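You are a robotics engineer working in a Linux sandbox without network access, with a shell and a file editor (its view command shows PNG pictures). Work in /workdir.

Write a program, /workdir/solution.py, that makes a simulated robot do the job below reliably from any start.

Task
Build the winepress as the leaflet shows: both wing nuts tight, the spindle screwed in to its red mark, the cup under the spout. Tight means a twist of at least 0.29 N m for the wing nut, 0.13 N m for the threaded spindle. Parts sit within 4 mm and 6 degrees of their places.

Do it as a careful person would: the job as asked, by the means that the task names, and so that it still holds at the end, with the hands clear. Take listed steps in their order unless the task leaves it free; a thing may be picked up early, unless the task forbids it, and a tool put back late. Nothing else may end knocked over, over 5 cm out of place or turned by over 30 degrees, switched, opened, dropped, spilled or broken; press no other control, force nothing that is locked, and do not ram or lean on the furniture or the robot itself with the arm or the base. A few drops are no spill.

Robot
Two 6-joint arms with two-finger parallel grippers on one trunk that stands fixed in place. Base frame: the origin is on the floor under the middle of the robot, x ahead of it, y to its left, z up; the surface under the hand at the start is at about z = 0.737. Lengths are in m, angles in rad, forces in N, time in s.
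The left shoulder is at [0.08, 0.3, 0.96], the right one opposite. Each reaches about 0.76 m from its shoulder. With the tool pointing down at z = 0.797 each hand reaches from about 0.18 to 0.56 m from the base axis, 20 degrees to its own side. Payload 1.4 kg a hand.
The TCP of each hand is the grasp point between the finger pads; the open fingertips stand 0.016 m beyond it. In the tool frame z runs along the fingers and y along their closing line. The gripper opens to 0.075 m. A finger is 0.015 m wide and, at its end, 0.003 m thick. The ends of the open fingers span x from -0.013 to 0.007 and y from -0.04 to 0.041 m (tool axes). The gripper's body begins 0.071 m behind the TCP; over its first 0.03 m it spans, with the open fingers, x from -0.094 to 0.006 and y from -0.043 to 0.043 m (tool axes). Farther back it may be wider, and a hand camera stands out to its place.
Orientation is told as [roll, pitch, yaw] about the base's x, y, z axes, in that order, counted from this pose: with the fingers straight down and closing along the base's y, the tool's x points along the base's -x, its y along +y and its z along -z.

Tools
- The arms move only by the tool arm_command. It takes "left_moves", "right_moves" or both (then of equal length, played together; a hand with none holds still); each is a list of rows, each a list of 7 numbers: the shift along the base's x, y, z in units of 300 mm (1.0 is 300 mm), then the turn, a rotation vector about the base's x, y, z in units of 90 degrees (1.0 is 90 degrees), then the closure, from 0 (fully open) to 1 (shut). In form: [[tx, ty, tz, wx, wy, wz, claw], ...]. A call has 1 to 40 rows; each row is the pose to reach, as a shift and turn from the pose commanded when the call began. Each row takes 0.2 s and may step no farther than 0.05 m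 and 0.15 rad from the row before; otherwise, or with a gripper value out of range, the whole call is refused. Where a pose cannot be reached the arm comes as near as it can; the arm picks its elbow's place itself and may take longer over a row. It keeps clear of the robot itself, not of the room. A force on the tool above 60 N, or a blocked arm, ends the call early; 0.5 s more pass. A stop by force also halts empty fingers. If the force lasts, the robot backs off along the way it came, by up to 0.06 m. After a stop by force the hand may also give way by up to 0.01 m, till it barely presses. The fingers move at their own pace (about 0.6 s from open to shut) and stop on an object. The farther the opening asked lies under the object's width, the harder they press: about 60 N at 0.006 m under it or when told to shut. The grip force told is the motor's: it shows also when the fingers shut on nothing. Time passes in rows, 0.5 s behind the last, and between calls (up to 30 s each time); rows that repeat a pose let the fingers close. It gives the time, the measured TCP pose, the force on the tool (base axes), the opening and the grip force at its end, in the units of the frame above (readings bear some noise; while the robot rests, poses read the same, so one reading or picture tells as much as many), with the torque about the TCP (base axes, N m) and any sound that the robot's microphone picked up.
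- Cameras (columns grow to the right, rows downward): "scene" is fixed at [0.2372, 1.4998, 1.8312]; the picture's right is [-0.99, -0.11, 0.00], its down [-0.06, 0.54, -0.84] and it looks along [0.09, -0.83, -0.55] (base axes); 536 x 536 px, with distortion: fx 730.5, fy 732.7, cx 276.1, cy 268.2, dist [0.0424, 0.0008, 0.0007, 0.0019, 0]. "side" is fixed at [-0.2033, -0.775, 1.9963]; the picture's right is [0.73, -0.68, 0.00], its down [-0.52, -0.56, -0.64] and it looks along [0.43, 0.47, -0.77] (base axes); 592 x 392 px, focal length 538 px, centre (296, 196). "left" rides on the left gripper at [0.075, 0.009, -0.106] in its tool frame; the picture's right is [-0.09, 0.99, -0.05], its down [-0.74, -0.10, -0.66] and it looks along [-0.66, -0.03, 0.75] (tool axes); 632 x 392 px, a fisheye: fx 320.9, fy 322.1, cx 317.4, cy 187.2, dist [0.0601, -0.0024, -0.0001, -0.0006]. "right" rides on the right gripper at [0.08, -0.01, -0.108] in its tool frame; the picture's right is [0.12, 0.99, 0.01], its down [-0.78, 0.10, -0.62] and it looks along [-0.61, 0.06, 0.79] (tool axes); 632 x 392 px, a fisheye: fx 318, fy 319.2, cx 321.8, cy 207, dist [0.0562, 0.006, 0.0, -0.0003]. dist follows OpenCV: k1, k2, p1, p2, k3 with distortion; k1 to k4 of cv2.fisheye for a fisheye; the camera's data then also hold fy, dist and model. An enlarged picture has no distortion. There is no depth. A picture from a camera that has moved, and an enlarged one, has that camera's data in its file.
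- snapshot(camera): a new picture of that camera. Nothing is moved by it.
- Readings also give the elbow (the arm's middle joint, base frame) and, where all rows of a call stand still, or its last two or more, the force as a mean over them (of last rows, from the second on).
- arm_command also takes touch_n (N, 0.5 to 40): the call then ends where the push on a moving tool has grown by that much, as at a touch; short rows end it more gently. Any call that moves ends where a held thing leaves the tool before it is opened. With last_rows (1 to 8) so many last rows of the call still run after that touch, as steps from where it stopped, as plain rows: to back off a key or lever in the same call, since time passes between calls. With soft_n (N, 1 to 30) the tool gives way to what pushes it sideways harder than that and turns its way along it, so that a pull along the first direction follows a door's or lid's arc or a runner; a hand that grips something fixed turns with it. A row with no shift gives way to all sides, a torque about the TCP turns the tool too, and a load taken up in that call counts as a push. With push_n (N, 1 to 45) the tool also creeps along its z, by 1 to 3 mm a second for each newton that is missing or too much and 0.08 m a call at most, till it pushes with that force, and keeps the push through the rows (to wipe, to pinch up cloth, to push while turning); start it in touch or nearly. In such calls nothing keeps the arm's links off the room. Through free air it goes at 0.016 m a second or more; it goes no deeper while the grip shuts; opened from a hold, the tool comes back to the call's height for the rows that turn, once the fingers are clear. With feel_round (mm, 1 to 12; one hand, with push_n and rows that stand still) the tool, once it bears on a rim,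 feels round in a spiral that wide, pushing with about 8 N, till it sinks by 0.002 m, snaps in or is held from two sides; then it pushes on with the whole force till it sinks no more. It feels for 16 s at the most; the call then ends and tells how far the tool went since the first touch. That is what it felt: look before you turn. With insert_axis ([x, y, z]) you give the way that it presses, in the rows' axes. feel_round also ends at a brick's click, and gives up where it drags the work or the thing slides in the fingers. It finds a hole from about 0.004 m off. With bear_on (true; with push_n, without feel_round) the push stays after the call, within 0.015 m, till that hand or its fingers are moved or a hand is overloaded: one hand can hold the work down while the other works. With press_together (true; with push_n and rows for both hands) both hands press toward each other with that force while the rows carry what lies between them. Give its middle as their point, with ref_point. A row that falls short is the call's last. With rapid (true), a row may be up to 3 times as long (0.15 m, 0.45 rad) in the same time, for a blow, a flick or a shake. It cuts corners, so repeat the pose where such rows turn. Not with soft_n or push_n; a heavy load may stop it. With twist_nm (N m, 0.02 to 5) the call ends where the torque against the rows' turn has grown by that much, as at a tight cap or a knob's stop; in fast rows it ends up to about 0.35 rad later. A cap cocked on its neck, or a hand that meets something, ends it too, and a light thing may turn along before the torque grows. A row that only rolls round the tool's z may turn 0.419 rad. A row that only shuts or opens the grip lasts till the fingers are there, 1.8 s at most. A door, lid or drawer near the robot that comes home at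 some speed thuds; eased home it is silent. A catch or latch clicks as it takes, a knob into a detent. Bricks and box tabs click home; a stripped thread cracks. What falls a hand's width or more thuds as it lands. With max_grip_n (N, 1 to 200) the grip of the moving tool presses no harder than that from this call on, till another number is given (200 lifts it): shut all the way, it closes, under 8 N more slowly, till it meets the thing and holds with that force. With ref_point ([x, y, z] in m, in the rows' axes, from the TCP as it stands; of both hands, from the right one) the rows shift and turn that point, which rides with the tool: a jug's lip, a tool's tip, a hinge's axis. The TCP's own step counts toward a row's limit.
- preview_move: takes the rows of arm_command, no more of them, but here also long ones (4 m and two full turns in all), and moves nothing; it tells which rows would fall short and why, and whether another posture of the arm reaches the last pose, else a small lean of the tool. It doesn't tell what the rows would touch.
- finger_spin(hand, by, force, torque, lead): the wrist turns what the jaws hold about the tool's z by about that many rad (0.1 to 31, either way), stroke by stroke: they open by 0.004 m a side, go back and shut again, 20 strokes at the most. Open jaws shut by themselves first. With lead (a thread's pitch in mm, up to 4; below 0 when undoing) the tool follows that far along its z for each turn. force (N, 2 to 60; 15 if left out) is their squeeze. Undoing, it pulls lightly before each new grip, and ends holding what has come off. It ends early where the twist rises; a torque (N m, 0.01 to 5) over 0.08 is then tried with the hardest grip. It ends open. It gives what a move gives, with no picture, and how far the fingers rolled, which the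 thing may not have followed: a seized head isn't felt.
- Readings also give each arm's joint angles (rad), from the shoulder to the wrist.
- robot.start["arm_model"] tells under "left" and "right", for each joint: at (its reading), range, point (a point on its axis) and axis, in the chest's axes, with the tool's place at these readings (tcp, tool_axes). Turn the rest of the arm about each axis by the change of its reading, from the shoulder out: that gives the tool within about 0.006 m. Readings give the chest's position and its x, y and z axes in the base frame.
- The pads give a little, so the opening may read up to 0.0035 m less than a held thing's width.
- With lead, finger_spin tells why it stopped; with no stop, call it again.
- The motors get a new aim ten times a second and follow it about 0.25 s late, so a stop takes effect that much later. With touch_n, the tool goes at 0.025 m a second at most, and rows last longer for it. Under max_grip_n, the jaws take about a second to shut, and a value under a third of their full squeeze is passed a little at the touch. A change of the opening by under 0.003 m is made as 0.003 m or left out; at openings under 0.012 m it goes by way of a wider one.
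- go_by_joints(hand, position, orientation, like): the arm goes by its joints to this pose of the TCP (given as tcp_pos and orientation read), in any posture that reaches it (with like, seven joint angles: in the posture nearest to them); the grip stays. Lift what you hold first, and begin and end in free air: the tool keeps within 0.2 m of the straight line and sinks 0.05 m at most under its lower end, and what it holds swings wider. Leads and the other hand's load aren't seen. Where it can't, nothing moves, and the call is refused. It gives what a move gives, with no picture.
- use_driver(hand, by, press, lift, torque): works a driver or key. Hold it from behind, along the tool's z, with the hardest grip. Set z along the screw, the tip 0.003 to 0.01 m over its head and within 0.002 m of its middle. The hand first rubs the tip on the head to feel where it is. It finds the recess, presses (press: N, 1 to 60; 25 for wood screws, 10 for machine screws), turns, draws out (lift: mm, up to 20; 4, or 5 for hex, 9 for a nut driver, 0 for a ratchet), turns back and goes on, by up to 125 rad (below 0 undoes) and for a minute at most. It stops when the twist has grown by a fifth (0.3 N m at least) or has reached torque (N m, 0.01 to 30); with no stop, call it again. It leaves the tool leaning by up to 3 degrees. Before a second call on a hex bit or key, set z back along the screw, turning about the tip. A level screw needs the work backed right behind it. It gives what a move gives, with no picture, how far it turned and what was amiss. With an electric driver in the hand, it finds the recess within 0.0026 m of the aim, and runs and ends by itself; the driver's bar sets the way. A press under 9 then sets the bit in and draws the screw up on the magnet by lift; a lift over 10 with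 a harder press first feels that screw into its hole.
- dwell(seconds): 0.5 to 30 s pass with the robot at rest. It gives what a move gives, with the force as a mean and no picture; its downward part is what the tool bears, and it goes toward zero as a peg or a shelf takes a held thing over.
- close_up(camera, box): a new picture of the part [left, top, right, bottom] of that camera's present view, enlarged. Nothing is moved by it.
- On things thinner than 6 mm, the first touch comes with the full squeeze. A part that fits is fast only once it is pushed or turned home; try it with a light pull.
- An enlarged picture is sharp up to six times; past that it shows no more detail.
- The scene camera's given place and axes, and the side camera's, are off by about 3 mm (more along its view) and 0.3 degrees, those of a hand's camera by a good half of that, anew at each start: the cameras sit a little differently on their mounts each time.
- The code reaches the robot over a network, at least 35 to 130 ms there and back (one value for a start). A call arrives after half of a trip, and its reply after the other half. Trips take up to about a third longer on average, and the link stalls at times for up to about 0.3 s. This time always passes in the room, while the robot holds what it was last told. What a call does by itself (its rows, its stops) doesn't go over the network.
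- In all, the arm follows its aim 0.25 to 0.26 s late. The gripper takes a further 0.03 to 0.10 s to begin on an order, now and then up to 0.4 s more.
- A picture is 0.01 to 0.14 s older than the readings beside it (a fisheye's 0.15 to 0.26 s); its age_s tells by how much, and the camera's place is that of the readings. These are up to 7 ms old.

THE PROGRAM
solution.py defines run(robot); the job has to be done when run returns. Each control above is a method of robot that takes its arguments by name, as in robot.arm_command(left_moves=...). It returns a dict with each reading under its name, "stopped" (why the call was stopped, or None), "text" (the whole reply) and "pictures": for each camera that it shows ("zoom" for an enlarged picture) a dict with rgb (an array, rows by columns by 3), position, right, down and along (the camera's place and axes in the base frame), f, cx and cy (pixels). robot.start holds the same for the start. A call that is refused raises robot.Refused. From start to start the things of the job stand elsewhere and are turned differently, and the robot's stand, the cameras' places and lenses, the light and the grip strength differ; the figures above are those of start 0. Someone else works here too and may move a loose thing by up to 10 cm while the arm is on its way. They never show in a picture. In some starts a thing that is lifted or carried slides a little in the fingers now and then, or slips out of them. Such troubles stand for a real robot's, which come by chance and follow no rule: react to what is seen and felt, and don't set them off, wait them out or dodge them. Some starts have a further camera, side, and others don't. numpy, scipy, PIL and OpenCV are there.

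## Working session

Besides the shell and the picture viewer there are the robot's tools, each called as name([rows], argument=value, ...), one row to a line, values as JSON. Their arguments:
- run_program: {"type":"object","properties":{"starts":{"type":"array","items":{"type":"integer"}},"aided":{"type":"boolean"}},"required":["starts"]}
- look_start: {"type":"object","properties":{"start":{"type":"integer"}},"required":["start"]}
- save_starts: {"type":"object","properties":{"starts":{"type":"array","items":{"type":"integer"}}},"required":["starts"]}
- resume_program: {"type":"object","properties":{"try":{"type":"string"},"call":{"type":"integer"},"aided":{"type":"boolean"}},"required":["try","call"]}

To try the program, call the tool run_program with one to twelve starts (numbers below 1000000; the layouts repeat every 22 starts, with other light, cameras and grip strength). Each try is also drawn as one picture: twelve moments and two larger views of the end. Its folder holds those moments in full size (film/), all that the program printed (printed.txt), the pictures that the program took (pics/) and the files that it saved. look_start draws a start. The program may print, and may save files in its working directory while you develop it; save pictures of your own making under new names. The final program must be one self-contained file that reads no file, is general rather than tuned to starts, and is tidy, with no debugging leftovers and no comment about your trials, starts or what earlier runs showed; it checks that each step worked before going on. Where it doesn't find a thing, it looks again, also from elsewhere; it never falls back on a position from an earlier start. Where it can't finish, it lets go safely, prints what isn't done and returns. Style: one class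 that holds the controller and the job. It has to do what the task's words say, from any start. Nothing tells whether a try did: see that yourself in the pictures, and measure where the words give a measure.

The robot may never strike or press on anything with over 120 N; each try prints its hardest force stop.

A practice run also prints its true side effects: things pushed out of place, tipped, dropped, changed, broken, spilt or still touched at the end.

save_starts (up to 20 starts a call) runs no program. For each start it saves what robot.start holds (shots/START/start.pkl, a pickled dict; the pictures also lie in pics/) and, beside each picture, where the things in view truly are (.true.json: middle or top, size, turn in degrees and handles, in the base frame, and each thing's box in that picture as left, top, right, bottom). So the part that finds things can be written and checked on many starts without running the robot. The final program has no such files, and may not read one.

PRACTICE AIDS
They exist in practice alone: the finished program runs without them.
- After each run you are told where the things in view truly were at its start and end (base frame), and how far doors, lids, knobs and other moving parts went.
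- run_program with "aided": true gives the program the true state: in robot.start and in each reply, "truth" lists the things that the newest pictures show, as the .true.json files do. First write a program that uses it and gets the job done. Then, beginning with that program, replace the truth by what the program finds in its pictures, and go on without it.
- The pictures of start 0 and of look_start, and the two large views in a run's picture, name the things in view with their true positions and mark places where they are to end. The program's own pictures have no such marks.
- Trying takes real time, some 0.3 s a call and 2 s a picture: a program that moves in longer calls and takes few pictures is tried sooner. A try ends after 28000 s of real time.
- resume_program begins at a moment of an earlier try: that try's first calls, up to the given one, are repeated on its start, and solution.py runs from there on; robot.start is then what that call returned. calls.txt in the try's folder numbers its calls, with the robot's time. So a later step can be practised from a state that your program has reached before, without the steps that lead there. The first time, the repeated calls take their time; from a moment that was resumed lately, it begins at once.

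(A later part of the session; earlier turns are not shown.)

```bash
cd /workdir && cat src/00_head.py src/20_parts.py src/45_grips.py src/35_search.py; cat dev/go.py dev/lib.py dev/build.py dev/ed.py dev/fl.sh
```

```text
"""Builds the winepress."""
import contextlib
import dataclasses
import functools
import itertools
import math

import cv2
import numpy as np
from numpy.linalg import norm
from scipy.linalg import block_diag
from scipy.spatial.transform import Rotation

PI, DEG, MM = math.pi, math.pi / 180, 1e-3
UP = np.array([0.0, 0.0, 1.0])

# Typical colours of the materials; None where it depends on what lies behind.
COLOURS = {"unknown": None, "steel": (140, 137, 125), "green": (122, 143, 109), "red": (140, 50, 46),
           "mark": (200, 70, 45), "beech": (175, 140, 92), "rack": (160, 124, 74), "board": (140, 110, 70),
           "cream": (197, 192, 172), "enamel": (120, 119, 109), "brass": (150, 120, 38), "black": (58, 57, 55),
           "paper": (206, 202, 190), "dark": (62, 61, 57)}
PAINT = {name: index for index, name in enumerate(COLOURS)}
# ---------------------------------------------------------------- the kit (in millimetres, at its nominal size)

BOARD_TOP, TRAY_TOP, SHOULDER, STUD_TOP, POST_Y, CUP_X = 11.5, 61.8, 185.0, 211.5, 92.0, -122.0
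SLOT_RADIUS, SLOT_FLOOR, FOOT_HEIGHT, STAVE_LENGTH = 56.0, 4.0, 18.0, 75.0
CONE_TOP, TOP_HEIGHT, GROOVE = 84.0, 15.2, 9.0
BEAM_HEIGHT, BUSH_TOP, RED_MARK, HANDLE_Z = 13.7, 23.8, 25.0, 94.0
RACK_PLACES = [(x, y, 6.0) for x in (-30, 30) for y in (-90, -45, 0, 45, 90)]
TOP_RIM, NO_RIMS = {"rims": (False, True)}, {"rims": (False, False)}


def press_shape():
    """Board, tray and posts. The origin is on the table, under the middle of the tray; the spout points to -x."""
    solids = [box("board", (-159.5, 93.8), 134.3, (0, BOARD_TOP)),
              rod("board", 26.3, (0, BOARD_TOP + 0.2), pose((CUP_X, 0, 0)), **TOP_RIM),
              rod("cream", 29.2, (0, BOARD_TOP + 0.1), pose((CUP_X, 0, 0)), **TOP_RIM),
              box("cream", 85, 125, (58, TRAY_TOP), rims=(True, False)),
              box("cream", (81.5, 85), 125, (TRAY_TOP, 70), **TOP_RIM),
              box("cream", (-105.8, -85), 11.2, (58, TRAY_TOP))]
    for side in (1, -1):
        post = pose((0, side * POST_Y, 0))
        solids += [box("cream", 85, (side * 121.5, side * 125), (TRAY_TOP, 70), **TOP_RIM),
                   box("cream", (-85, -81.5), (side * 11.2, side * 125), (TRAY_TOP, 70), **TOP_RIM),
                   box("cream", (-105.8, -81.5), (side * 7.8, side * 11.2), (TRAY_TOP, 70), **TOP_RIM),
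                   rod("steel", 10, (TRAY_TOP, 74), post, rims=(True, False)),
                   rod("steel", (10, 6), (74, 84), post, **NO_RIMS),
                   rod("steel", 6, (84, SHOULDER), post, **TOP_RIM),
                   rod("steel", 3.9, (SHOULDER, STUD_TOP), post, **TOP_RIM)]
        solids += [rod("red", (11.5, 8), (BOARD_TOP, 58), pose((x, side * 105, 0))) for x in (65, -65)]
        solids += [rod("steel", 5.3, (BOARD_TOP, 15.3), pose((x, side * 120, 0)), **TOP_RIM) for x in (-145.2, -100.2)]
    return Shape(solids)


def slot_frame(index):
    """A slot's floor in the foot ring: x runs along the slot, y outward."""
    return turn(z=index * 36 * DEG) @ pose((0, SLOT_RADIUS, SLOT_FLOOR))


def foot_shape():
    solids = [rod("red", 68.6, (0, FOOT_HEIGHT))]
    for end in (1, -1):
        solids += [box("red", (end * 64, end * 100.7), (side * 11.1, side * 16.8), (0, 11.7)) for side in (1, -1)]
        solids.append(box("red", (end * 64, end * 81), 11.1, (0, 11.7)))
    slots = [box("red", 13.3, 5.3, (0, FOOT_HEIGHT - SLOT_FLOOR), slot_frame(k), **TOP_RIM) for k in range(10)]
    return Shape(solids, [rod("red", 46.3, (0, FOOT_HEIGHT))] + slots)


def nut_shape():
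    wing = [(6.5, 4), (14.2, 6), (20.8, 14), (20.8, 18.8), (18, 22), (13, 21.5), (6.5, 12)]
    wings = [Solid("brass", wing, wing, -2, 2, turn(z=angle) @ turn(x=PI / 2)) for angle in (0, PI)]
    return Shape([rod("brass", (8.8, 7), (0, 12.5))] + wings, [rod("brass", 4.1, (0, 12.5))])


def spindle_shape():
    return Shape([rod("steel", 5.85, (0, RED_MARK), rims=(True, False)), rod("mark", 6, (RED_MARK, 29.8)),
                  rod("steel", 5.85, (29.8, 85), **NO_RIMS), rod("steel", 10, (85, 101.3)),
                  rod("black", 5.8, (-28.2, 28.2), pose((0, 0, HANDLE_Z)) @ turn(y=PI / 2))])


SHAPES = {
    "press": press_shape(), "foot ring": foot_shape(), "wing nut": nut_shape(), "spindle": spindle_shape(),
    "stave": Shape([box("beech", 13, 5, (0.4, STAVE_LENGTH - 0.4))]),
    "rack": Shape([box("rack", 55, 112, (0, 20))],
                  [box("rack", 14, 6, (0, 14), pose(place), **TOP_RIM) for place in RACK_PLACES]),
    "full rack": Shape([box("rack", 55, 112, (0, 20))]
                       + [box("beech", 13, 5, (0, STAVE_LENGTH), pose(place), **TOP_RIM) for place in RACK_PLACES]),
    "top ring": Shape([rod("red", 68.5, (0, 15.2))], [rod("red", 46.4, (0, 15.2))]),
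    "plate": Shape([rod("beech", 43.9, (0, 15.5)), rod("steel", 12.9, (15.5, 58))]),
    "beam": Shape([box("red", 107.9, 13.9, (0, 13.6)), rod("brass", 13.3, (13.6, 23.8))],
                  [rod("red", 7.6, (0, 23.8))] + [rod("red", 4.4, (0, 13.6), pose((x, 0, 0))) for x in (POST_Y, -POST_Y)]),
    "cup": Shape([rod("enamel", (23.9, 26), (0, 41.6))], [rod("enamel", 23.8, (3, 41.6), **TOP_RIM)]),
    "block": Shape([box("rack", 28, 28, (0, 36))]),
    "leaflet": Shape([Solid("paper", *[[(0, 0), (215, 0), (160, 278)]] * 2, -223, 223, turn(x=PI / 2))]),
    "table": Shape([box("green", (-260, 400), 640, (-30, 0))]),
    "trunk": Shape([box("dark", (-200, 178), 450, (-900, -97)), rod("dark", 50, (-110, 900), pose((-50, 0, 0)))]
                   + [rod("dark", 68, (-110, 50), pose((60, y, 0))) for y in (300, -300)]),
}

COUNTS = {"stave": 10, "wing nut": 2}

# How a part may be tipped (degrees about x and y) as it lies on the table, and over how much of a turn to look for it.
TIPPED = {"wing nut": [(98, 0), (116, 0), (0, 0)], "spindle": [(87.3, 0)], "stave": [(90, 0), (0, 90), (0, 0)],
          "block": [(0, 0), (90, 0)]}
FALLEN = {"beam": [(90, 0)], "cup": [(87, 0)], "plate": [(126, 0)]}
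PERIOD = {"press": PI / 2, "leaflet": PI / 2, "top ring": 0, "plate": 0, "cup": 0, "wing nut": 2 * PI, "spindle": 2 * PI}


def rests(name, scale, fallen=False):
    """The poses in which a part may lie on the table with its middle over the origin."""
    for x, y in TIPPED.get(name, [(0, 0)]) + FALLEN.get(name, []) * fallen:
        frame = turn(x * DEG, y * DEG)
        middle = carry(frame, SHAPES[name].middle) * (name != "leaflet")
        yield shifted(frame, -scale * np.r_[middle[:2], carry(frame, SHAPES[name].corners)[:, 2].min()])


# ---------------------------------------------------------------- the gripper (in millimetres, tool axes)

# Sections of a finger: z, its span along x, and how far its inner and outer faces lie beyond the opening.
FINGER = [(16, -5, 4.9, 0, 2.9), (-9, -28, 5.2, 0.6, 7.1), (-42, -57.5, 5.6, 2.7, 20.2), (-54, -80, 5.8, 3.4, 24.8),
          (-66, -94, 6, 4, 26)]


def finger_solids(opening, sections=FINGER):
    solids = []
    for side in (1, -1):
        cuts = [rectangle((x0, x1), (side * (opening / 2 + inner), side * (opening / 2 + outer)))
                for _, x0, x1, inner, outer in sections]
        solids += [Solid("dark", cuts[k + 1], cuts[k], sections[k + 1][0], sections[k][0], rims=(False, k == 0))
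                   for k in range(len(sections) - 1)]
    return solids


@functools.lru_cache(None)
def gripper_shape(opening):
    return Shape(finger_solids(opening) + [box("dark", (-94, 6), 43, (-87, -66)),
                                           rod("dark", 29, (-200, -87), pose((-44, 0, 0)))])


@functools.lru_cache(None)
def gripper_balls(opening):
    """Balls (x, y, z, radius; in metres) that fill the gripper."""
    balls, sections = [], np.array(FINGER[::-1])
    for z in (14.6, 10.5, 6, 0, -8, -18, -32, -52):
        x0, x1, inner, outer = [np.interp(z, sections[:, 0], column) for column in sections[:, 1:].T]
        radius = (outer - inner) / 2
        balls += [(x, side * (opening / 2 + inner + radius), z, radius)
                  for x in np.linspace(x0 + radius, x1 - radius, 4) for side in (1, -1)]
    balls += [(x, y, -76, 14) for x in (-82, -56, -30, -6) for y in (-31, 0, 31)]
    balls += [(-44, 0, z, 32) for z in (-105, -140, -175)] + [(-78, 0, -100, 17)]
    return np.array(balls) * MM
# ---------------------------------------------------------------- ways to hold the parts (millimetres and degrees)

@dataclasses.dataclass(eq=False)
class Grip:
    """A point of a part that lies between the pads, and the direction of the fingers."""
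    at: tuple
    azimuth: float
    tilt: float
    width: float
    depth: float = 8  # of the point, from the fingers' ends
    spare: float = 8  # room on each side while the jaws are open
    cost: float = 0
    sink: float = 0  # so much deeper the fingers go where there is room
    above: float = 0  # so far above its seat the part is let go
    rough: np.ndarray = None  # for a grip in which the part may turn: the level frame in which the direction counts

    def tool(self, scale):
        """The hand's pose in the part's frame."""
        frame = pose(np.array(self.at) * scale, self.rough)
        return frame @ tool_pose((0, 0, 0), self.azimuth * DEG, self.tilt * DEG) @ pose((self.depth - 16) * MM * UP)

    def opening(self, scale, spare=None):
        return min(self.width * scale + 2 * (spare or self.spare) * MM, FULL_OPENING)


def wall_grips(radius, width, angles, lowest, tilts):
    """Grips across a round wall; the fingers reach down to the lowest height."""
    return [Grip((radius * math.cos(angle * DEG), radius * math.sin(angle * DEG),
                  lowest + 8 * math.cos(tilt * DEG) + 6 * abs(math.sin(tilt * DEG))), angle + way, tilt, width)
            for angle in angles for way in (90, -90) for tilt in tilts]


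TILTS = (-30, -15, 0, 15, 25, 32, 38, 43, 48, 53, 58, 64, 70, 76)
GRIPS = {
    "foot ring": wall_grips(57.4, 22.3, range(36, 145, 18), 3.5, TILTS),
    "top ring": wall_grips(57.4, 22.1, [0], 3.5, TILTS),
    "stave": [Grip((0, 0, 65), azimuth, tilt, width, 11, 6, cost) for tilt in TILTS
              for azimuth, width, cost in ((0, 10, 0.0), (90, 26, 0.1))]
             + [Grip((-7, 0, 66), 0, tilt, 10, 7, 6, 0.4) for tilt in TILTS[6:]]
             + [Grip((0, 0, 73), 90, tilt, 26, 6, 6, 1.2, above=8) for tilt in TILTS[4:]]
             + [Grip((0, 0, 65), 90, tilt, 26, 0, 6, 0.7, sink=7) for tilt in range(54, 100, 8)],
    "plate": [Grip((0, 0, 49), 0, tilt, 25.8, above=3) for tilt in TILTS]
             + [Grip((0, 0, 52), 0, tilt, 25.8, 6, cost=0.06 * above, above=above) for tilt in TILTS[5:11] for above in (6, 14)],
    "beam": [Grip((0, 0, 15.5 + 5 * math.cos(tilt * DEG) + 6 * abs(math.sin(tilt * DEG))), azimuth, tilt, 26.6, 5)
             for azimuth in range(0, 180, 15) for tilt in TILTS],
    "wing nut": [Grip((0, 0, 16.4), 90, tilt, 41.6, 0, sink=7) for tilt in (-25, 0, 25, *range(40, 150, 8))],
    "spindle": [Grip((0, 0, 45), 90, tilt, 11.7, 3, sink=7) for tilt in range(54, 140, 8)],
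    "cup": [Grip((0, 0, 26), 0, tilt, 50.5, 12, above=5.5) for tilt in TILTS]
           + [Grip((0, y, 37), 0, tilt, 3, 3, cost=0.6, above=5.5) for y in (23.8, -23.8) for tilt in TILTS[5:12]],
}

# For moving a part about the table: a point of it, its width there, and the azimuths in which the fingers meet it squarely.
ROUGH = {"wing nut": [((0, 0, 14.5), 41.6, (0, 90, 180, 270))],
         "spindle": [((0, 0, 62), 24, (90, 270)), ((20, 0, HANDLE_Z), 20, (0, 180)), ((-20, 0, HANDLE_Z), 20, (0, 180))],
         "stave": [((0, 0, 37.5), 40, (70, 110, 250, 290))]}


def rough_grips(part):
    """Grips from all sides on a part as it lies now."""
    level = (inv(part.pose) @ turn(z=heading(np.cross(UP, part.pose[:3, 2]) + 0.3 * part.pose[:3, 0])))[:3, :3]
    return [Grip(at, azimuth + skew, tilt, width, 0, cost=0.4 + abs(skew) / 20, sink=8, rough=level)
            for at, width, azimuths in ROUGH.get(part.name, []) for azimuth in azimuths
            for skew in (0, -22, 22) for tilt in (0, 18, 32, 40, 46)]


# In how many turns about its axis a part is alike.
TURNS = {"top ring": 24, "plate": 24, "cup": 24}
FIRST_TURN = 70 * DEG  # by this much a thread has taken


@dataclasses.dataclass
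class Thread:
    """How a part is screwed home: its pitch (mm), the twists (N m) that it needs and that it gets, and the holds on it.

    A hold is a height on the part and its width there; the holds take turns every quarter of the way round."""
    pitch: float
    needed: float
    twist: float
    holds: list
    tilts: tuple  # of the fingers, at which they clear the rest of the part


THREADS = {"wing nut": Thread(1.25, 0.29, 0.46, [(11.5, 16), (16, 41.6)], (70, 78, 62, 54)),
           "spindle": Thread(3.0, 0.13, 0.24, [(40, 11.7)], (86, 92, 82))}
class Surplus:
    """What a view shows beyond a known scene: edges, by their doubled direction, and the colours of a missing part."""

    def __init__(self, view, scene, shape):
        self.view, size = view, tuple(view.size)
        coarse = np.stack(np.mgrid[:view.size[1] // 4, :view.size[0] // 4][::-1], -1) * 4 + 1.5
        depth, paint, normal = [image.reshape(*coarse.shape[:2], -1) for image in
                                cast(view.sees(scene), view.eye, view.rays(coarse.reshape(-1, 2)))]
        depth = np.minimum(depth, 2).astype(np.float32)
        steps = cv2.morphologyEx(np.dstack([30 * depth, paint + normal]), cv2.MORPH_GRADIENT, np.ones((3, 3)))
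        plain = cv2.resize((steps.max(-1) < 0.7).astype(np.float32), size)[..., None]
        down, right = np.gradient(np.log(view.rgb + 10), axis=(0, 1))
        edges = np.stack([right ** 2 - down ** 2, 2 * right * down, right ** 2 + down ** 2], -1).sum(2)
        change = view.tones - cv2.resize(np.nan_to_num(TONES[paint[..., 0]]), size)
        light = np.median(change[cv2.resize(depth, size) < 1], 0)
        own = np.min([norm(view.tones - light - TONES[colour], axis=-1) for colour in set(shape.colours)], 0)
        colour = np.clip((norm(change - light, axis=-1) - own) / 0.4, -0.5, 0.5) * np.exp(-(own / 0.5) ** 2)
        self.image = np.dstack([edges[..., :2] / (edges[..., 2:] + 0.05 ** 2) * (0.35 + 0.65 * plain),
                                0.4 * colour, cv2.resize(depth, size)]).astype(np.float32)

    def scores(self, frames, edges, blur):
        """For a part with these edges (m) at each of the frames: the evidence for it, and the weight of that."""
        image = np.dstack([cv2.GaussianBlur(self.image[..., :3], (0, 0), blur), self.image[..., 3]])
        frames, result = (inv(self.view.pose) @ frames).astype(np.float32), np.zeros((2, len(frames)))
        shown = self.view.inside(self.view.lens(frames[:, :3, 3]))
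        if shown.any():
            axes = frames[shown, :3, :3].transpose(0, 2, 1)
            points = edges[:, :3] @ axes + frames[shown, None, :3, 3]
            pixels, far = self.view.lens(points), norm(points, axis=-1)
            x, y = np.moveaxis(self.view.lens(points + edges[:, 3:] @ axes) - pixels, -1, 0)
            cosine, sine, colour, depth = np.moveaxis(self.view.sample(pixels, image), -1, 0)
            weight = (far < depth + 0.01) * self.view.inside(pixels) * np.minimum(0.35 / far, 1) ** 2
            worth = colour - (cosine * (x * x - y * y) + sine * 2 * x * y) / (x * x + y * y + 1e-3)
            result[:, shown] = (worth * weight).mean(1), weight.mean(1)
        return result


def bedded(part, places, ground, random):
    """Poses in which a part, turned at random, comes to lie at the places; ground tells the height under points."""
    tips = [turn(*angle * DEG * way) for way in np.r_[np.eye(2), -np.eye(2)] for angle in (0, 7, 14, 21, 30, 42)]
    frames = np.array([tip @ shifted(part.pose, -part.middle) for tip in tips])
    skins = np.array([part.skin(frame)[::len(part.shape.skin) // 40 + 1] for frame in frames], np.float32)
    spins = np.tile(np.eye(4), (len(places), 1, 1))
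    spins[:, :3, :3] = Rotation.from_rotvec(random.uniform(0, 2 * PI, (len(places), 1)) * UP).as_matrix()
    under = ground(skins[0] @ spins[:, :3, :3].transpose(0, 2, 1) + places[:, None])
    heights = (under[:, None] - skins[..., 2]).max(-1).reshape(len(places), 4, -1)
    heights[..., 1:] += np.cumsum(np.diff(heights) > 0, -1)  # it tips only as far as that lowers it
    heights = heights.reshape(len(places), -1)
    spins[:, :3, 3] = np.c_[places[:, :2], heights.min(1)]
    return spins @ frames[heights.argmin(1)]


def fallen_guesses(name, scale, views, scene, chart):
    """The likeliest poses of a part that may have fallen over, or onto other things, within the chart's range."""
    random, shape = np.random.default_rng(0), SHAPES[name]
    cells, heights = chart.places[chart.range], chart.places[..., 2].astype(np.float32)
    depth = cast(scene, cells[0] + 20 * UP, unit(cells - cells[0] - 20 * UP))[0]
    heights[chart.range] += np.maximum(norm(cells - cells[0] - 20 * UP, axis=1) - depth, 0)
    raised = cv2.blur(heights, (2 * int(shape.radius * scale / chart.CELL),) * 2)[chart.range] > cells[0, 2] + 1e-4
    cells, heights = cells[raised | (name in FALLEN)], cv2.erode(heights, np.ones((2, 2)))
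    if not len(cells):
        return []

    def ground(points):
        return heights.take(np.round((points[..., :2] - chart.CORNER) / chart.CELL).astype(int) @ [chart.COUNTS[1], 1], mode="clip")

    def ranked(frames, count, blur):
        edges = (scale * shape.edges[np.linspace(0, len(shape.edges) - 1, count).astype(int)]).astype(np.float32)
        evidence, weight = sum(surplus.scores(frames, edges, blur) for surplus in surpluses)
        return frames[np.argsort(-evidence / (weight + 1.5))]

    surpluses, kept = [Surplus(view, scene, shape) for view in views], []
    for rest in rests(name, scale, True):
        for some in np.array_split(np.tile(cells, (10, 1)), len(cells) // 2000 + 1):
            frames = bedded(Body(name, shape, rest, scale=scale), some + random.normal(0, 0.001, some.shape), ground, random)
            kept.append(ranked(frames, 24, 2.5)[:len(frames) // 300 + 10])
    frames, found = np.vstack(kept), []
    for wide in (1.0, 0.7, 0.4):
        steps = [pose(random.normal(0, 0.002 * wide, 3), rot(random.normal(0, 0.07 * wide, 3))) for _ in range(15)]
        steps = pose(scale * shape.middle) @ np.array(steps + [np.eye(4)]) @ pose(-scale * shape.middle)
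        frames = ranked((frames[:2000, None] @ steps).reshape(-1, 4, 4), 48, 0.5 + 1.5 * wide)[:int(1000 * wide)]
    while len(frames) and len(found) < 8:
        found.append(frames[0])
        frames = frames[norm((frames - frames[0]) @ np.r_[scale * shape.middle, 1], axis=1) > 0.005]
    return found
CP=None; PREP=lambda b:0; FIRST=0; LAST=99; ONLY=None; MAXFAIL=3
class Enough(BaseException): pass
def run(robot):
    import traceback, builtins
    b=begin(robot,CP); PREP(b); out=sys.stdout; sys.stdout=open('log.txt','w'); t0=time.time(); fails=[]; last=['']
    steps=[s for k,s in enumerate(b.steps()) if ((k in ONLY) if ONLY else FIRST<=k<=LAST)]
    Builder.steps=lambda s: steps
    def pr(*a,**k):
        k['flush']=True
        if a and a[0]=='DONE': last[0]=a[1]; return mark(b,f'{a[1]} real {time.time()-t0:.0f}')
        builtins.print(*a,**k)
        if a and str(a[0]).startswith('Trying'):
            fails.append(f'@{b.robot.n}'+a[0].split(':')[1].replace(' the','')[:34]); mark(b,'FAIL')
            if len(fails)>=MAXFAIL: raise Enough
    globals()['print']=pr
    try: b.build()
    except Enough: pass
    except Exception as e:
        traceback.print_exc(file=sys.stdout); mark(b,'CRASH'); fails.append('CRASH '+repr(e))
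    sys.stdout=out; print('last:',last[0],*fails,'real',round(time.time()-t0))
import glob as _g, pickle, json, time, sys, os
def source():
    out=''
    for f in sorted(_g.glob('/workdir/src/[0-9]*.py')):
        t=open(f).read().rstrip('\n')+'\n'
        out+=('' if not out else '\n' if t.startswith('    ') else '\n\n')+t
    return out
_p=f'/workdir/tmp/all_{os.getpid()%8}.py'; open(_p,'w').write(source()); exec(compile(source(),_p,'exec'))
exec(compile(open('/workdir/dev/aids.py').read(),'/workdir/dev/aids.py','exec'))
"""build.py [experiment.py] [NAME=VALUE ...] -> /workdir/solution.py"""
import sys
exec(open('/workdir/dev/lib.py').read().split('_p=')[0])
text=source()
for a in sys.argv[1:]:
    if a==sys.argv[1]: text+='\n'+open('/workdir/dev/aids.py').read()
    text+='\n'+(a if '=' in a else open(a).read())+'\n'
compile(text,'solution.py','exec'); open('/workdir/solution.py','w').write(text); print(len(text.splitlines()),'lines')
def rep(f,*pairs):
    f='/workdir/'+f; s=open(f).read()
    for a,b in zip(pairs[::2],pairs[1::2]):
        assert s.count(a)==1,(s.count(a),a); s=s.replace(a,b)
    open(f,'w').write(s)
def func(f,name,text):
    """replace a def (any indent) by text"""
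    import re
    f='/workdir/'+f; L=open(f).read().split('\n'); i=[k for k,l in enumerate(L) if re.match(r'\s*def '+name+r'\(',l)]; assert len(i)==1,name; i=i[0]
    ind=len(L[i])-len(L[i].lstrip()); j=i+1
    while j<len(L) and (not L[j].strip() or len(L[j])-len(L[j].lstrip())>ind): j+=1
    while not L[j-1].strip(): j-=1
    open(f,'w').write('\n'.join(L[:i]+(text.strip('\n').split('\n') if text else [])+L[j+(not text):]))
# usage: fl.sh run [n]  : lines before each failure
awk -v n=${2:-5} '!/^   leg/{buf[NR%200]=$0; idx[++c]=NR} /^Trying|^Traceback/{for(i=c-n;i<=c;i++) if(i>last) print substr(buf[idx[i]%200],1,190); last=c; print "--"}' runs/$1/log.txt
```

```bash
cd /workdir && cat src/30_vision.py; sed -n 236,254p src/60_seeing.py
```

```text
# ---------------------------------------------------------------- pictures

def tone(rgb):
    """Log colour as (red against green, yellow against blue, brightness): light only shifts it."""
    logs = np.log(np.asarray(rgb, np.float32) + 10)
    return logs @ np.array([[1, 0.4, 0.12], [-1, 0.4, 0.12], [0, -0.8, 0.12]], np.float32)


TONES = np.array([tone(rgb) if rgb else np.full(3, np.nan) for rgb in COLOURS.values()])


class View:
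    """One picture, with its lens and the body that carries the camera."""

    def __init__(self, picture, carrier, mount):
        self.picture, self.carrier, self.mount = picture, carrier, mount
        self.rgb = cv2.GaussianBlur(picture["rgb"].astype(np.float32), (0, 0), 0.7)
        self.tones = tone(cv2.GaussianBlur(self.rgb, (0, 0), 1.0))
        self.size = np.array(self.rgb.shape[1::-1])
        self.focal = np.array([picture["f"], picture.get("fy", picture["f"])])
        self.centre = np.array([picture["cx"], picture["cy"]]) - 0.5

    @property
    def pose(self):
        return self.carrier.pose @ self.mount

    @property
    def eye(self):
        return self.pose[:3, 3]

    def kept(self, frame):
        """The same view, with its hand fixed at the pose."""
        return View(self.picture, Body("hand", self.carrier.shape, frame), self.mount)

    def sees(self, scene):
        return scene + [self.carrier] * (self.carrier.shape is not None and self.carrier not in scene)

    def lens(self, local):
        """Pixels of points given in the camera's axes."""
        model, k = self.picture.get("model"), self.picture.get("dist")
        if model == "fisheye":
            side = np.hypot(local[..., :1], local[..., 1:2]) + 1e-12
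            angle = np.minimum(np.arctan2(side, local[..., 2:]), 1.6)
            square = angle * angle
            flat = local[..., :2] * (angle / side * (1 + square * (k[0] + square * (k[1] + square * (k[2] + square * k[3])))))
        else:
            flat = local[..., :2] / np.maximum(local[..., 2:], 1e-4)
            if model == "radial":
                square = np.sum(flat ** 2, -1, keepdims=True)
                skew = np.array([k[3], k[2]])
                flat = flat * (np.polyval([k[4], k[1], k[0], 1], square) + 2 * (flat @ skew)[..., None]) + skew * square
        return flat * self.focal + self.centre

    def project(self, points):
        return self.lens(carry(inv(self.pose), points))

    def rays(self, pixels):
        """Unit directions in the room of the given pixels."""
        flat = (pixels - self.centre) / self.focal
        for _ in range(8):
            side = norm(flat, axis=-1, keepdims=True) + 1e-12
            fisheye = self.picture.get("model") == "fisheye"
            local = np.concatenate([flat, side / np.tan(side) if fisheye else np.ones_like(side)], -1)
            flat = flat + 0.9 * (pixels - self.lens(local)) / self.focal
        return unit(local) @ self.pose[:3, :3].T

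    def inside(self, pixels, margin=2):
        return np.all((pixels > margin) & (pixels < self.size - 1 - margin), -1)

    def sample(self, pixels, image=None):
        grid = np.clip(pixels, -5, 5000).astype(np.float32)
        return cv2.remap(self.rgb if image is None else image, grid, None, cv2.INTER_LINEAR,
                         borderMode=cv2.BORDER_REPLICATE)


class Outline:
    """The edges of a body that a view should show, and the change of colour due across each."""

    def __init__(self, view, body, scene, most=500):
        self.view, self.body = view, body
        eye, shape = view.eye, body.shape
        local_eye = carry(inv(body.pose), eye) / body.scale
        edges = np.vstack([shape.edges] + [s.contour(local_eye) for s in shape.solids if s.radii])
        points, along = body.point(edges[:, :3]), edges[:, 3:] @ body.pose[:3, :3].T
        rays, far = unit(points - eye), norm(points - eye, axis=1)
        across = np.cross(rays, along)
        keep = np.flatnonzero(view.inside(view.project(points)) & (norm(across, axis=1) > 0.25) & (far > 0.05))
        keep = keep[cast(scene, eye, rays[keep], 0.25)[0] > far[keep] - 0.1 * MM]
        if len(keep) > most:
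            keep = keep[np.linspace(0, len(keep) - 1, most).astype(int)]
        points, across, far = points[keep], unit(across[keep]), far[keep]
        aside = across * np.maximum(0.7 * MM, 1.2 * far / view.focal[0])[:, None]
        (far0, paint0, face0), (far1, paint1, face1) = [cast(scene, eye, unit(points + way * aside - eye))
                                                        for way in (-1, 1)]
        jump = np.abs(np.minimum(far0, 9) - np.minimum(far1, 9)) > 12 * norm(aside, axis=1)
        real = (paint0 != paint1) | (np.sum(face0 * face1, 1) < 0.7) | jump
        self.local, self.across = edges[keep[real], :3], across[real]
        self.change = (TONES[paint1] - TONES[paint0])[real]
        self.plain = (paint0 == paint1)[real]
        mirror = ((paint0 == PAINT["steel"]) | (paint1 == PAINT["steel"]))[real]
        self.known = norm(np.nan_to_num(self.change), axis=1) > np.where(mirror, 0.55, 0.2)
        self.change[~self.known] = 0
        self.pixels = view.project(points[real])
        direction = unit(view.project(points[real] + 1e-4 * along[keep[real]]) - self.pixels)
        self.normal = direction[:, ::-1] * [1, -1]
        gain = np.sum(self.normal * (view.project(points[real] + 1e-4 * self.across) - self.pixels), 1) / 1e-4
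        self.normal *= np.sign(gain)[:, None]
        self.gain = np.abs(gain)  # pixels to the metre
        self.found = self.worth = self.match = None

    def __len__(self):
        return len(self.local)

    def likeness(self, change):
        """How well measured changes of tone (points by samples by 3) agree with the expected ones: 0 to 1."""
        due = self.change[:, None, :]
        part = np.sum(change * due, -1) / (np.sum(due * due, -1) + 1e-6)
        size = np.sum(change * change, -1)
        aligned = part ** 2 * np.sum(due * due, -1) / (size + 1e-6)
        coloured = np.clip(1.4 * part, 0, 1) * aligned
        some = size / (size + 0.07 ** 2)
        grey = np.where(self.plain[:, None], np.exp(-(change[..., 0] / 0.4) ** 2), 1)
        return np.where(self.known[:, None], np.maximum(coloured, 0.04 * some), 0.45 * some * grey)

    def search(self, reach):
        """Finds the likeliest edges within the reach (m) on both sides of each point."""
        half = int(np.clip(reach * np.median(self.gain), 3, 70)) + 3
        steps = np.arange(-half, half + 1)
        line = self.pixels[:, None] + steps[:, None] * self.normal[:, None]
        along = self.normal[:, None, ::-1] * [1, -1]
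        rgb = sum(self.view.sample(line + way * along) for way in (-2, 0, 2)) / 3
        slope = norm(rgb[:, 2:] - rgb[:, :-2], axis=-1)
        before, here, after = slope[:, :-2], slope[:, 1:-1], slope[:, 2:]
        tones = tone(rgb)
        worth = self.likeness(tones[:, 4:] - tones[:, :-4])
        worth *= (here > before) & (here >= after) & (here > 4) & self.view.inside(line[:, 2:-2])
        place = steps[2:-2] + 0.5 * (after - before) / np.maximum(2 * here - before - after, 1e-3)
        best = np.argsort(-worth, 1)[:, :6]
        self.found, self.worth = np.take_along_axis(place, best, 1), np.take_along_axis(worth, best, 1)

    def misfit(self, blur):
        """For each point: where it is, how its misfit changes as it moves, the misfit (px) and its weight."""
        points = self.body.point(self.local)
        probes = self.view.project(points[:, None] + 1e-5 * np.r_[np.zeros((1, 3)), np.eye(3)])
        sideways = np.sum((probes - self.pixels[:, None]) * self.normal[:, None], -1)
        slope = (sideways[:, 1:] - sideways[:, :1]) / 1e-5
        gaps = self.found - sideways[:, :1]
        spread = np.hypot(0.8, blur * self.gain)
        votes = self.worth * np.exp(-0.5 * np.minimum((gaps / spread[:, None]) ** 2, 60))
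        total = votes.sum(1)
        self.match = total / (total + 0.15)
        miss = np.sum(votes * gaps, 1) / (total + 1e-9)
        return points, slope, miss, self.match / spread ** 2 / (1 + len(self) / 100)


def spread(shift, tilt, frame=np.eye(4)):
    """Covariance of a body's pose from its uncertainties along (mm) and about (degrees) the axes of a frame in it."""
    axes = block_diag(*[frame[:3, :3]] * 2)
    axes[:3, 3:] = np.cross(frame[:3, 3], frame[:3, :3].T).T
    return axes @ np.diag(np.r_[np.ones(3) * shift * MM, np.ones(3) * tilt * DEG] ** 2) @ axes.T


def level_spread(body, shift, yaw, loose=0.2):
    """Covariance, in its own axes, of a body that can slide and turn on a level surface."""
    return spread([shift, shift, loose], [loose, loose, yaw], inv(body.pose) @ pose(body.middle))


def equations(outlines, free, blur):
    """Normal equations of the edge misfits in the poses of the free bodies; the last unknown is the size."""
    matrix, vector = np.zeros((6 * len(free) + 1,) * 2), np.zeros(6 * len(free) + 1)
    for outline in outlines:
        points, slope, miss, weight = outline.misfit(blur)
        rows = np.zeros((len(points), len(vector)))
        for link, sign in ((outline.body, 1), (outline.view.carrier, -1)):
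            while link is not None:
                if link in free:
                    frame, first = link.pose, 6 * free.index(link)
                    rows[:, first:first + 3] += sign * slope @ frame[:3, :3]
                    rows[:, first + 3:first + 6] += sign * np.cross(points - frame[:3, 3], slope) @ frame[:3, :3]
                link = link.parent
        rows[:, -1] = np.sum(slope * (points - outline.body.at), 1)
        matrix += rows.T @ (rows * weight[:, None])
        vector += rows.T @ (miss * weight)
    return matrix, vector


def fit(pairs, free, doubts, scene, reach, first=None, lean=0.0, resize=0.0, sized=()):
    """Moves the free bodies until the edges of each (view, body) pair meet the picture.

    They are held to their first poses, plus the lean, by the covariances in doubts. The sized ones may grow or shrink together.
    Returns the final outlines and the covariance of all unknowns."""
    first = first or [body.local for body in free]
    stiffness = np.linalg.inv(block_diag(*doubts, resize ** 2) + 1e-14 * np.eye(6 * len(free) + 1))
    grown, matrix, outlines = 0.0, 0 * stiffness, []
    rounds = max(2, math.ceil(math.log(reach / MM) / math.log(2.5)) + 1)
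    for wide in np.geomspace(reach, MM, rounds):
        outlines = [Outline(view, body, view.sees(scene + [body] * (body not in scene))) for view, body in pairs]
        outlines = [outline for outline in outlines if len(outline) > 5]
        for outline in outlines:
            outline.search(1.3 * wide)
        for blur in wide * np.array([0.6, 0.5, 0.4, 0.3, 0.3, 0.3]):
            matrix, vector = equations(outlines, free, blur)
            strayed = np.concatenate([offset(start, body.local) for start, body in zip(first, free)] + [[grown]])
            step = np.linalg.solve(matrix + stiffness, vector - stiffness @ (strayed - lean))
            for k, body in enumerate(free):
                body.local = nudged(body.local, step[6 * k:6 * k + 6])
            for body in sized:
                body.scale *= 1 + step[-1]
            grown += step[-1]
    return outlines, np.linalg.inv(matrix + stiffness)


def matched(outlines, body=None):
    """The share of the edges, of one body or of all, that the pictures bear out."""
    matches = [outline.match for outline in outlines if body in (None, outline.body)]
    return float(np.concatenate(matches).mean()) if matches else 0.0


def moments(tones, weight=1.0):
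    """Tones with their squares and a one, all weighted."""
    square = np.einsum("...k,...k", tones, tones)[..., None]
    return (np.concatenate([tones, square, np.ones_like(square)], -1) * weight).astype(np.float32)


def agreement(seen, due):
    """How alike each seen pattern of tones (as moments) is to the one due, apart from the light: up to 1."""
    sums = moments(due).T @ seen
    means = sums / (sums[:, 4:, 4:] + 1e-6)
    seen_mean, due_mean = means[:, 4, :3], means[:, :3, 4]
    both = np.trace(means[:, :3, :3], axis1=1, axis2=2) - np.sum(seen_mean * due_mean, 1)
    seen_size, due_size = means[:, 4, 3] - np.sum(seen_mean ** 2, 1), means[:, 3, 4] - np.sum(due_mean ** 2, 1)
    return both / np.sqrt(np.abs(due_size * (seen_size + 0.06 * due_size)) + 1e-7)


def patches(view, bodies, scene, count=400):
    """Points on and about the bodies with the tone that each should show."""
    rng = np.random.default_rng(0)
    points = np.vstack([body.point(body.shape.edges[rng.integers(len(body.shape.edges), size=count), :3])
                        + rng.normal(0, 0.002 + 0.08 * body.radius, (count, 3)) for body in bodies])
    rays = unit(rng.permutation(points[view.inside(view.project(points))])[:count] - view.eye)
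    depth, paint, _ = cast(view.sees(scene), view.eye, rays)
    plain = (paint != PAINT["unknown"]) & (paint != PAINT["dark"])
    return view.eye + rays[plain] * depth[plain, None], TONES[paint[plain]]


def align(views, bodies, mover, doubt, scene, rounds=7):
    """Moves one body, within its covariance, to where the pictures' colours fit the bodies best; tells how well."""
    samples = [(view, *patches(view, bodies, scene)) for view in views if bodies]
    samples = [(view, carry(inv(mover.pose), points), due) for view, points, due in samples if len(points) > 40]
    if not samples:
        return 0.0
    rng, mean, stiffness = np.random.default_rng(0), np.zeros(6), np.linalg.inv(doubt)
    for _ in range(rounds):
        twists = rng.multivariate_normal(mean, doubt, 200)
        turns, scores = Rotation.from_rotvec(twists[:, 3:]).as_matrix(), []
        for view, local, due in samples:
            if mover is view.carrier:
                moved = (local - twists[:, None, :3]) @ turns
            else:
                moved = local @ turns.transpose(0, 2, 1) + twists[:, None, :3]
            pixels = view.lens(carry(inv(view.pose) @ mover.pose, moved).astype(np.float32))
            scores.append(agreement(moments(view.sample(pixels, view.tones)), due))
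        score = np.average(scores, 0, [len(due) for _, _, due in samples])
        best = twists[np.argsort(0.001 * np.sum(twists @ stiffness * twists, 1) - score)[:16]]
        mean, doubt = best.mean(0), np.cov(best.T) + 0.15 * doubt
    mover.local = nudged(mover.local, mean)
    return float(score.max())


def contrast(change):
    """Changes of tone as two of hue and one of any kind, in which slight ones count nearly as much as stark ones."""
    hue, light = change[..., :2], change[..., 2:]
    size = norm(np.concatenate([hue, np.maximum(light, -0.5 * light)], -1), axis=-1, keepdims=True)
    return np.concatenate([hue, size], -1) * size / (size ** 2 + 0.15 ** 2)


def presence(view, part, scene):
    """How well a picture bears out the change that a part makes to a scene: up to 1."""
    points, due = patches(view, [part], scene + [part])
    behind = cast(view.sees(scene), view.eye, unit(points - view.eye))[1]
    bare = TONES[np.where(behind > 0, behind, PAINT["green"])]
    beside = np.all(due == bare, 1)
    if beside.sum() < 20:
        return 0.0
    change = view.sample(view.project(points)[None], view.tones) - bare
    alike = agreement(moments(contrast(change - np.median(change[0, beside], 0))), contrast(due - bare))[0]
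    return float(alike) * min(1.0, 2 * np.sum(behind[~beside] > 0) / (np.sum(~beside) + 1))


class Chart:
    """The tones that several views show in the cells of a grid, at the table's height and in layers above it."""

    CELL, LAYER, CORNER, COUNTS = 0.004, 0.01, np.array([0.0, -1.0]), (280, 500)

    def __init__(self, views, level, hidden):
        cells = np.stack(np.mgrid[:9, :self.COUNTS[0], :self.COUNTS[1]], -1).reshape(-1, self.COUNTS[1], 3)
        points = np.dstack([cells[..., 1:] * self.CELL + self.CORNER, cells[..., 0] * self.LAYER + level])
        tones, total = 0, 0
        for view in views:
            coarse = np.stack(np.mgrid[2:view.size[1]:4, 2:view.size[0]:4][::-1], -1)
            clear = np.isinf(cast(view.sees(hidden), view.eye, view.rays(coarse.reshape(-1, 2)))[0])
            clear = cv2.erode(clear.reshape(coarse.shape[:2]).astype(np.float32), np.ones((3, 3)))
            clear = cv2.resize(clear, tuple(view.size)) * (view.rgb.max(-1) > 6)
            clear *= np.clip(-cv2.blur(np.minimum(view.tones[..., 0], 0), (45, 45)) / 0.2, 0.3, 1) ** 2  # less in glare
            pixels = view.project(points)
            weight = view.sample(pixels, clear) * view.inside(pixels) * (0.5 / norm(points - view.eye, axis=-1)) ** 4
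            seen = view.sample(pixels, view.tones)
            ground = seen[80:190, 120:360][weight[80:190, 120:360] > 0]
            if len(ground) > 300:
                green = np.median(ground[ground[:, 0] <= np.percentile(ground[:, 0], 60)], 0)
                tones, total = tones + (seen - green) * weight[..., None], total + weight
        shape = (9, *self.COUNTS, -1)
        self.tones, self.known = (tones / (total[..., None] + 1e-6)).reshape(shape), np.minimum(total / 0.03, 1).reshape(shape)
        self.places = points[:self.COUNTS[0]]
        for within in (0.15, 0.1, 0.1):  # tones count from the green round about, whatever the light there
            self.green = (norm(self.tones[0], axis=-1) < within) & (self.known[0, ..., 0] > 0.1)
            sums = cv2.GaussianBlur(moments(self.tones[0], self.green[..., None]), (0, 0), 9)
            self.tones -= sums[..., :3] / (sums[..., 4:] + 0.1)
        self.range = np.ones(self.COUNTS, bool)  # the cells that are to be searched
        self.open = np.ones(self.COUNTS, bool)  # the cells that nothing known takes up

    def top(self):
        """Places on the green table top."""
        mask = cv2.morphologyEx(self.green.astype(np.uint8), cv2.MORPH_OPEN, np.ones((9, 9), np.uint8))
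        _, labels, stats, middles = cv2.connectedComponentsWithStats(mask)
        large = (stats[:, cv2.CC_STAT_AREA] > 600) & (np.abs(middles[:, 0] * self.CELL + self.CORNER[1]) < 0.7)
        return self.places[large[labels] & (mask > 0)]

    def erase(self, cells):
        self.open &= ~cells
        self.known[:, cells] = 0

    def under(self, body, margin):
        """The cells that a body covers."""
        cells = norm(self.places - body.middle, axis=-1) < body.radius + margin
        cells[cells] = body.distance(self.places[cells] + 0.006 * UP, margin) < margin
        return cells

    def guesses(self, name, rest, scale, count):
        """The likeliest (score, pose) pairs of a part that lies in the open cells."""
        part = Body(name, SHAPES[name], rest, scale=scale)
        rng, skin = np.random.default_rng(0), part.skin(part.pose)
        points = rng.choice(skin[skin[:, 2] < 0.085], 150) + rng.normal(0, 0.005 + 0.08 * part.radius, (150, 3))
        depth, paint, _ = cast([part], 5 * UP, unit(points - 5 * UP))
        low = depth > 4.905
        points, paint = points[low], paint[low]
        layers = np.round(np.clip((5 - depth[low]) / self.LAYER, 0, 8)).astype(int)
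        due = contrast(TONES[np.where(paint > 0, paint, PAINT["green"])] - TONES[PAINT["green"]])
        # Beside the part, the table shows in at least one of the layers up to the part's height.
        greenest = norm(self.tones[:layers.max() + 1], axis=-1).argmin(0)[None, ..., None]
        seen = moments(contrast(self.tones), self.known)
        seen = np.r_[seen, np.take_along_axis(seen, greenest, 0)].reshape(-1, 5)
        layers[paint == 0] = 9
        stride = 1 + int(part.radius / 0.065)
        busy = cv2.blur(self.known[0, ..., 0] * ~self.green, (int(1.5 * part.radius / self.CELL),) * 2) > 0.03
        cells = np.argwhere((self.range & self.open & busy)[::stride, ::stride]) * stride
        period = PERIOD.get(name, PI)
        yaws = np.arange(0, period + 1e-6, np.clip(0.012 / part.radius, 0.12, 0.5)) - period / 2
        scores, strides = np.zeros((len(yaws), len(cells))), np.array([self.COUNTS[1], 1])
        for row, yaw in enumerate(yaws):
            steps = np.round(carry(turn(z=yaw), points)[:, :2] / self.CELL).astype(int) @ strides
            pattern = seen.take((cells @ strides)[:, None] + steps + layers * self.green.size, 0, mode="clip")
            on, beside = [(points_of / points_of.sum()).astype(np.float32) @ pattern for points_of in (paint > 0, paint == 0)]
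            bare = self.green.take((cells @ strides)[:, None] + steps[paint > 0], mode="clip").mean(1)
            scores[row] = (agreement(pattern, due) * (on[:, 4] * beside[:, 4]) ** 0.3 * (1 - bare ** 2)
                           - 0.3 * norm(beside[:, :2], axis=1) / (beside[:, 4] + 1e-3))
        found = []
        while len(found) < count and scores.size and scores.max() > 0.1:
            row, best = np.unravel_index(scores.argmax(), scores.shape)
            found.append((scores.max(), pose(self.places[tuple(cells[best])]) @ turn(z=yaws[row]) @ part.local))
            near = norm(cells - cells[best], axis=1) * self.CELL < 0.01 + 0.4 * part.radius
            scores[np.ix_(np.abs(wrap(yaws - yaws[row], period + 1e-6)) <= period / 8, near)] = 0
        return found
        spins = range(30, 180, 30) if shown[0].name in THREADS and shown[0].parent is self.press else []
        for wide, spin in [(0, 0), (1, 0), (2.5, 0)] + [(0, spin) for spin in spins]:
            first = [local @ turn(z=spin * DEG * (body is shown[0])) for body, local in zip(free, before)]
            spreads = [arm.hand_doubt() + spread(2 * wide, 0) for arm in self.arms]
            spreads += [doubt * (1 + wide) ** 2 for doubt in doubts.values()]
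            for body, local in zip(free, first):
                body.local = local
            for view in views * bool(wide):
                align([view], [body for body in shown if body.parent is not view.carrier], view.carrier,
                      spreads[hands.index(view.carrier)], scene)
            if wide and doubts:
                align(views, [body for body in shown if free[-1] in (body, body.parent)], free[-1], spreads[-1], scene)
            outlines, left = fit(list(itertools.product(views, shown)), free, spreads, scene, reach, first)
            scores = matched(outlines, shown[0]) or matched(outlines), matched(outlines)
            tries.append((sum(scores) - 0.02 * wide - 0.07 * bool(spin), wide, scores[0], left, [body.local for body in free]))
            self.outlines = outlines if tries[-1][0] >= max(t[0] for t in tries) else self.outlines  # dev
            if min(scores) > sure:
                break
        _, wide, score, left, poses = max(tries, key=lambda entry: entry[0])
```

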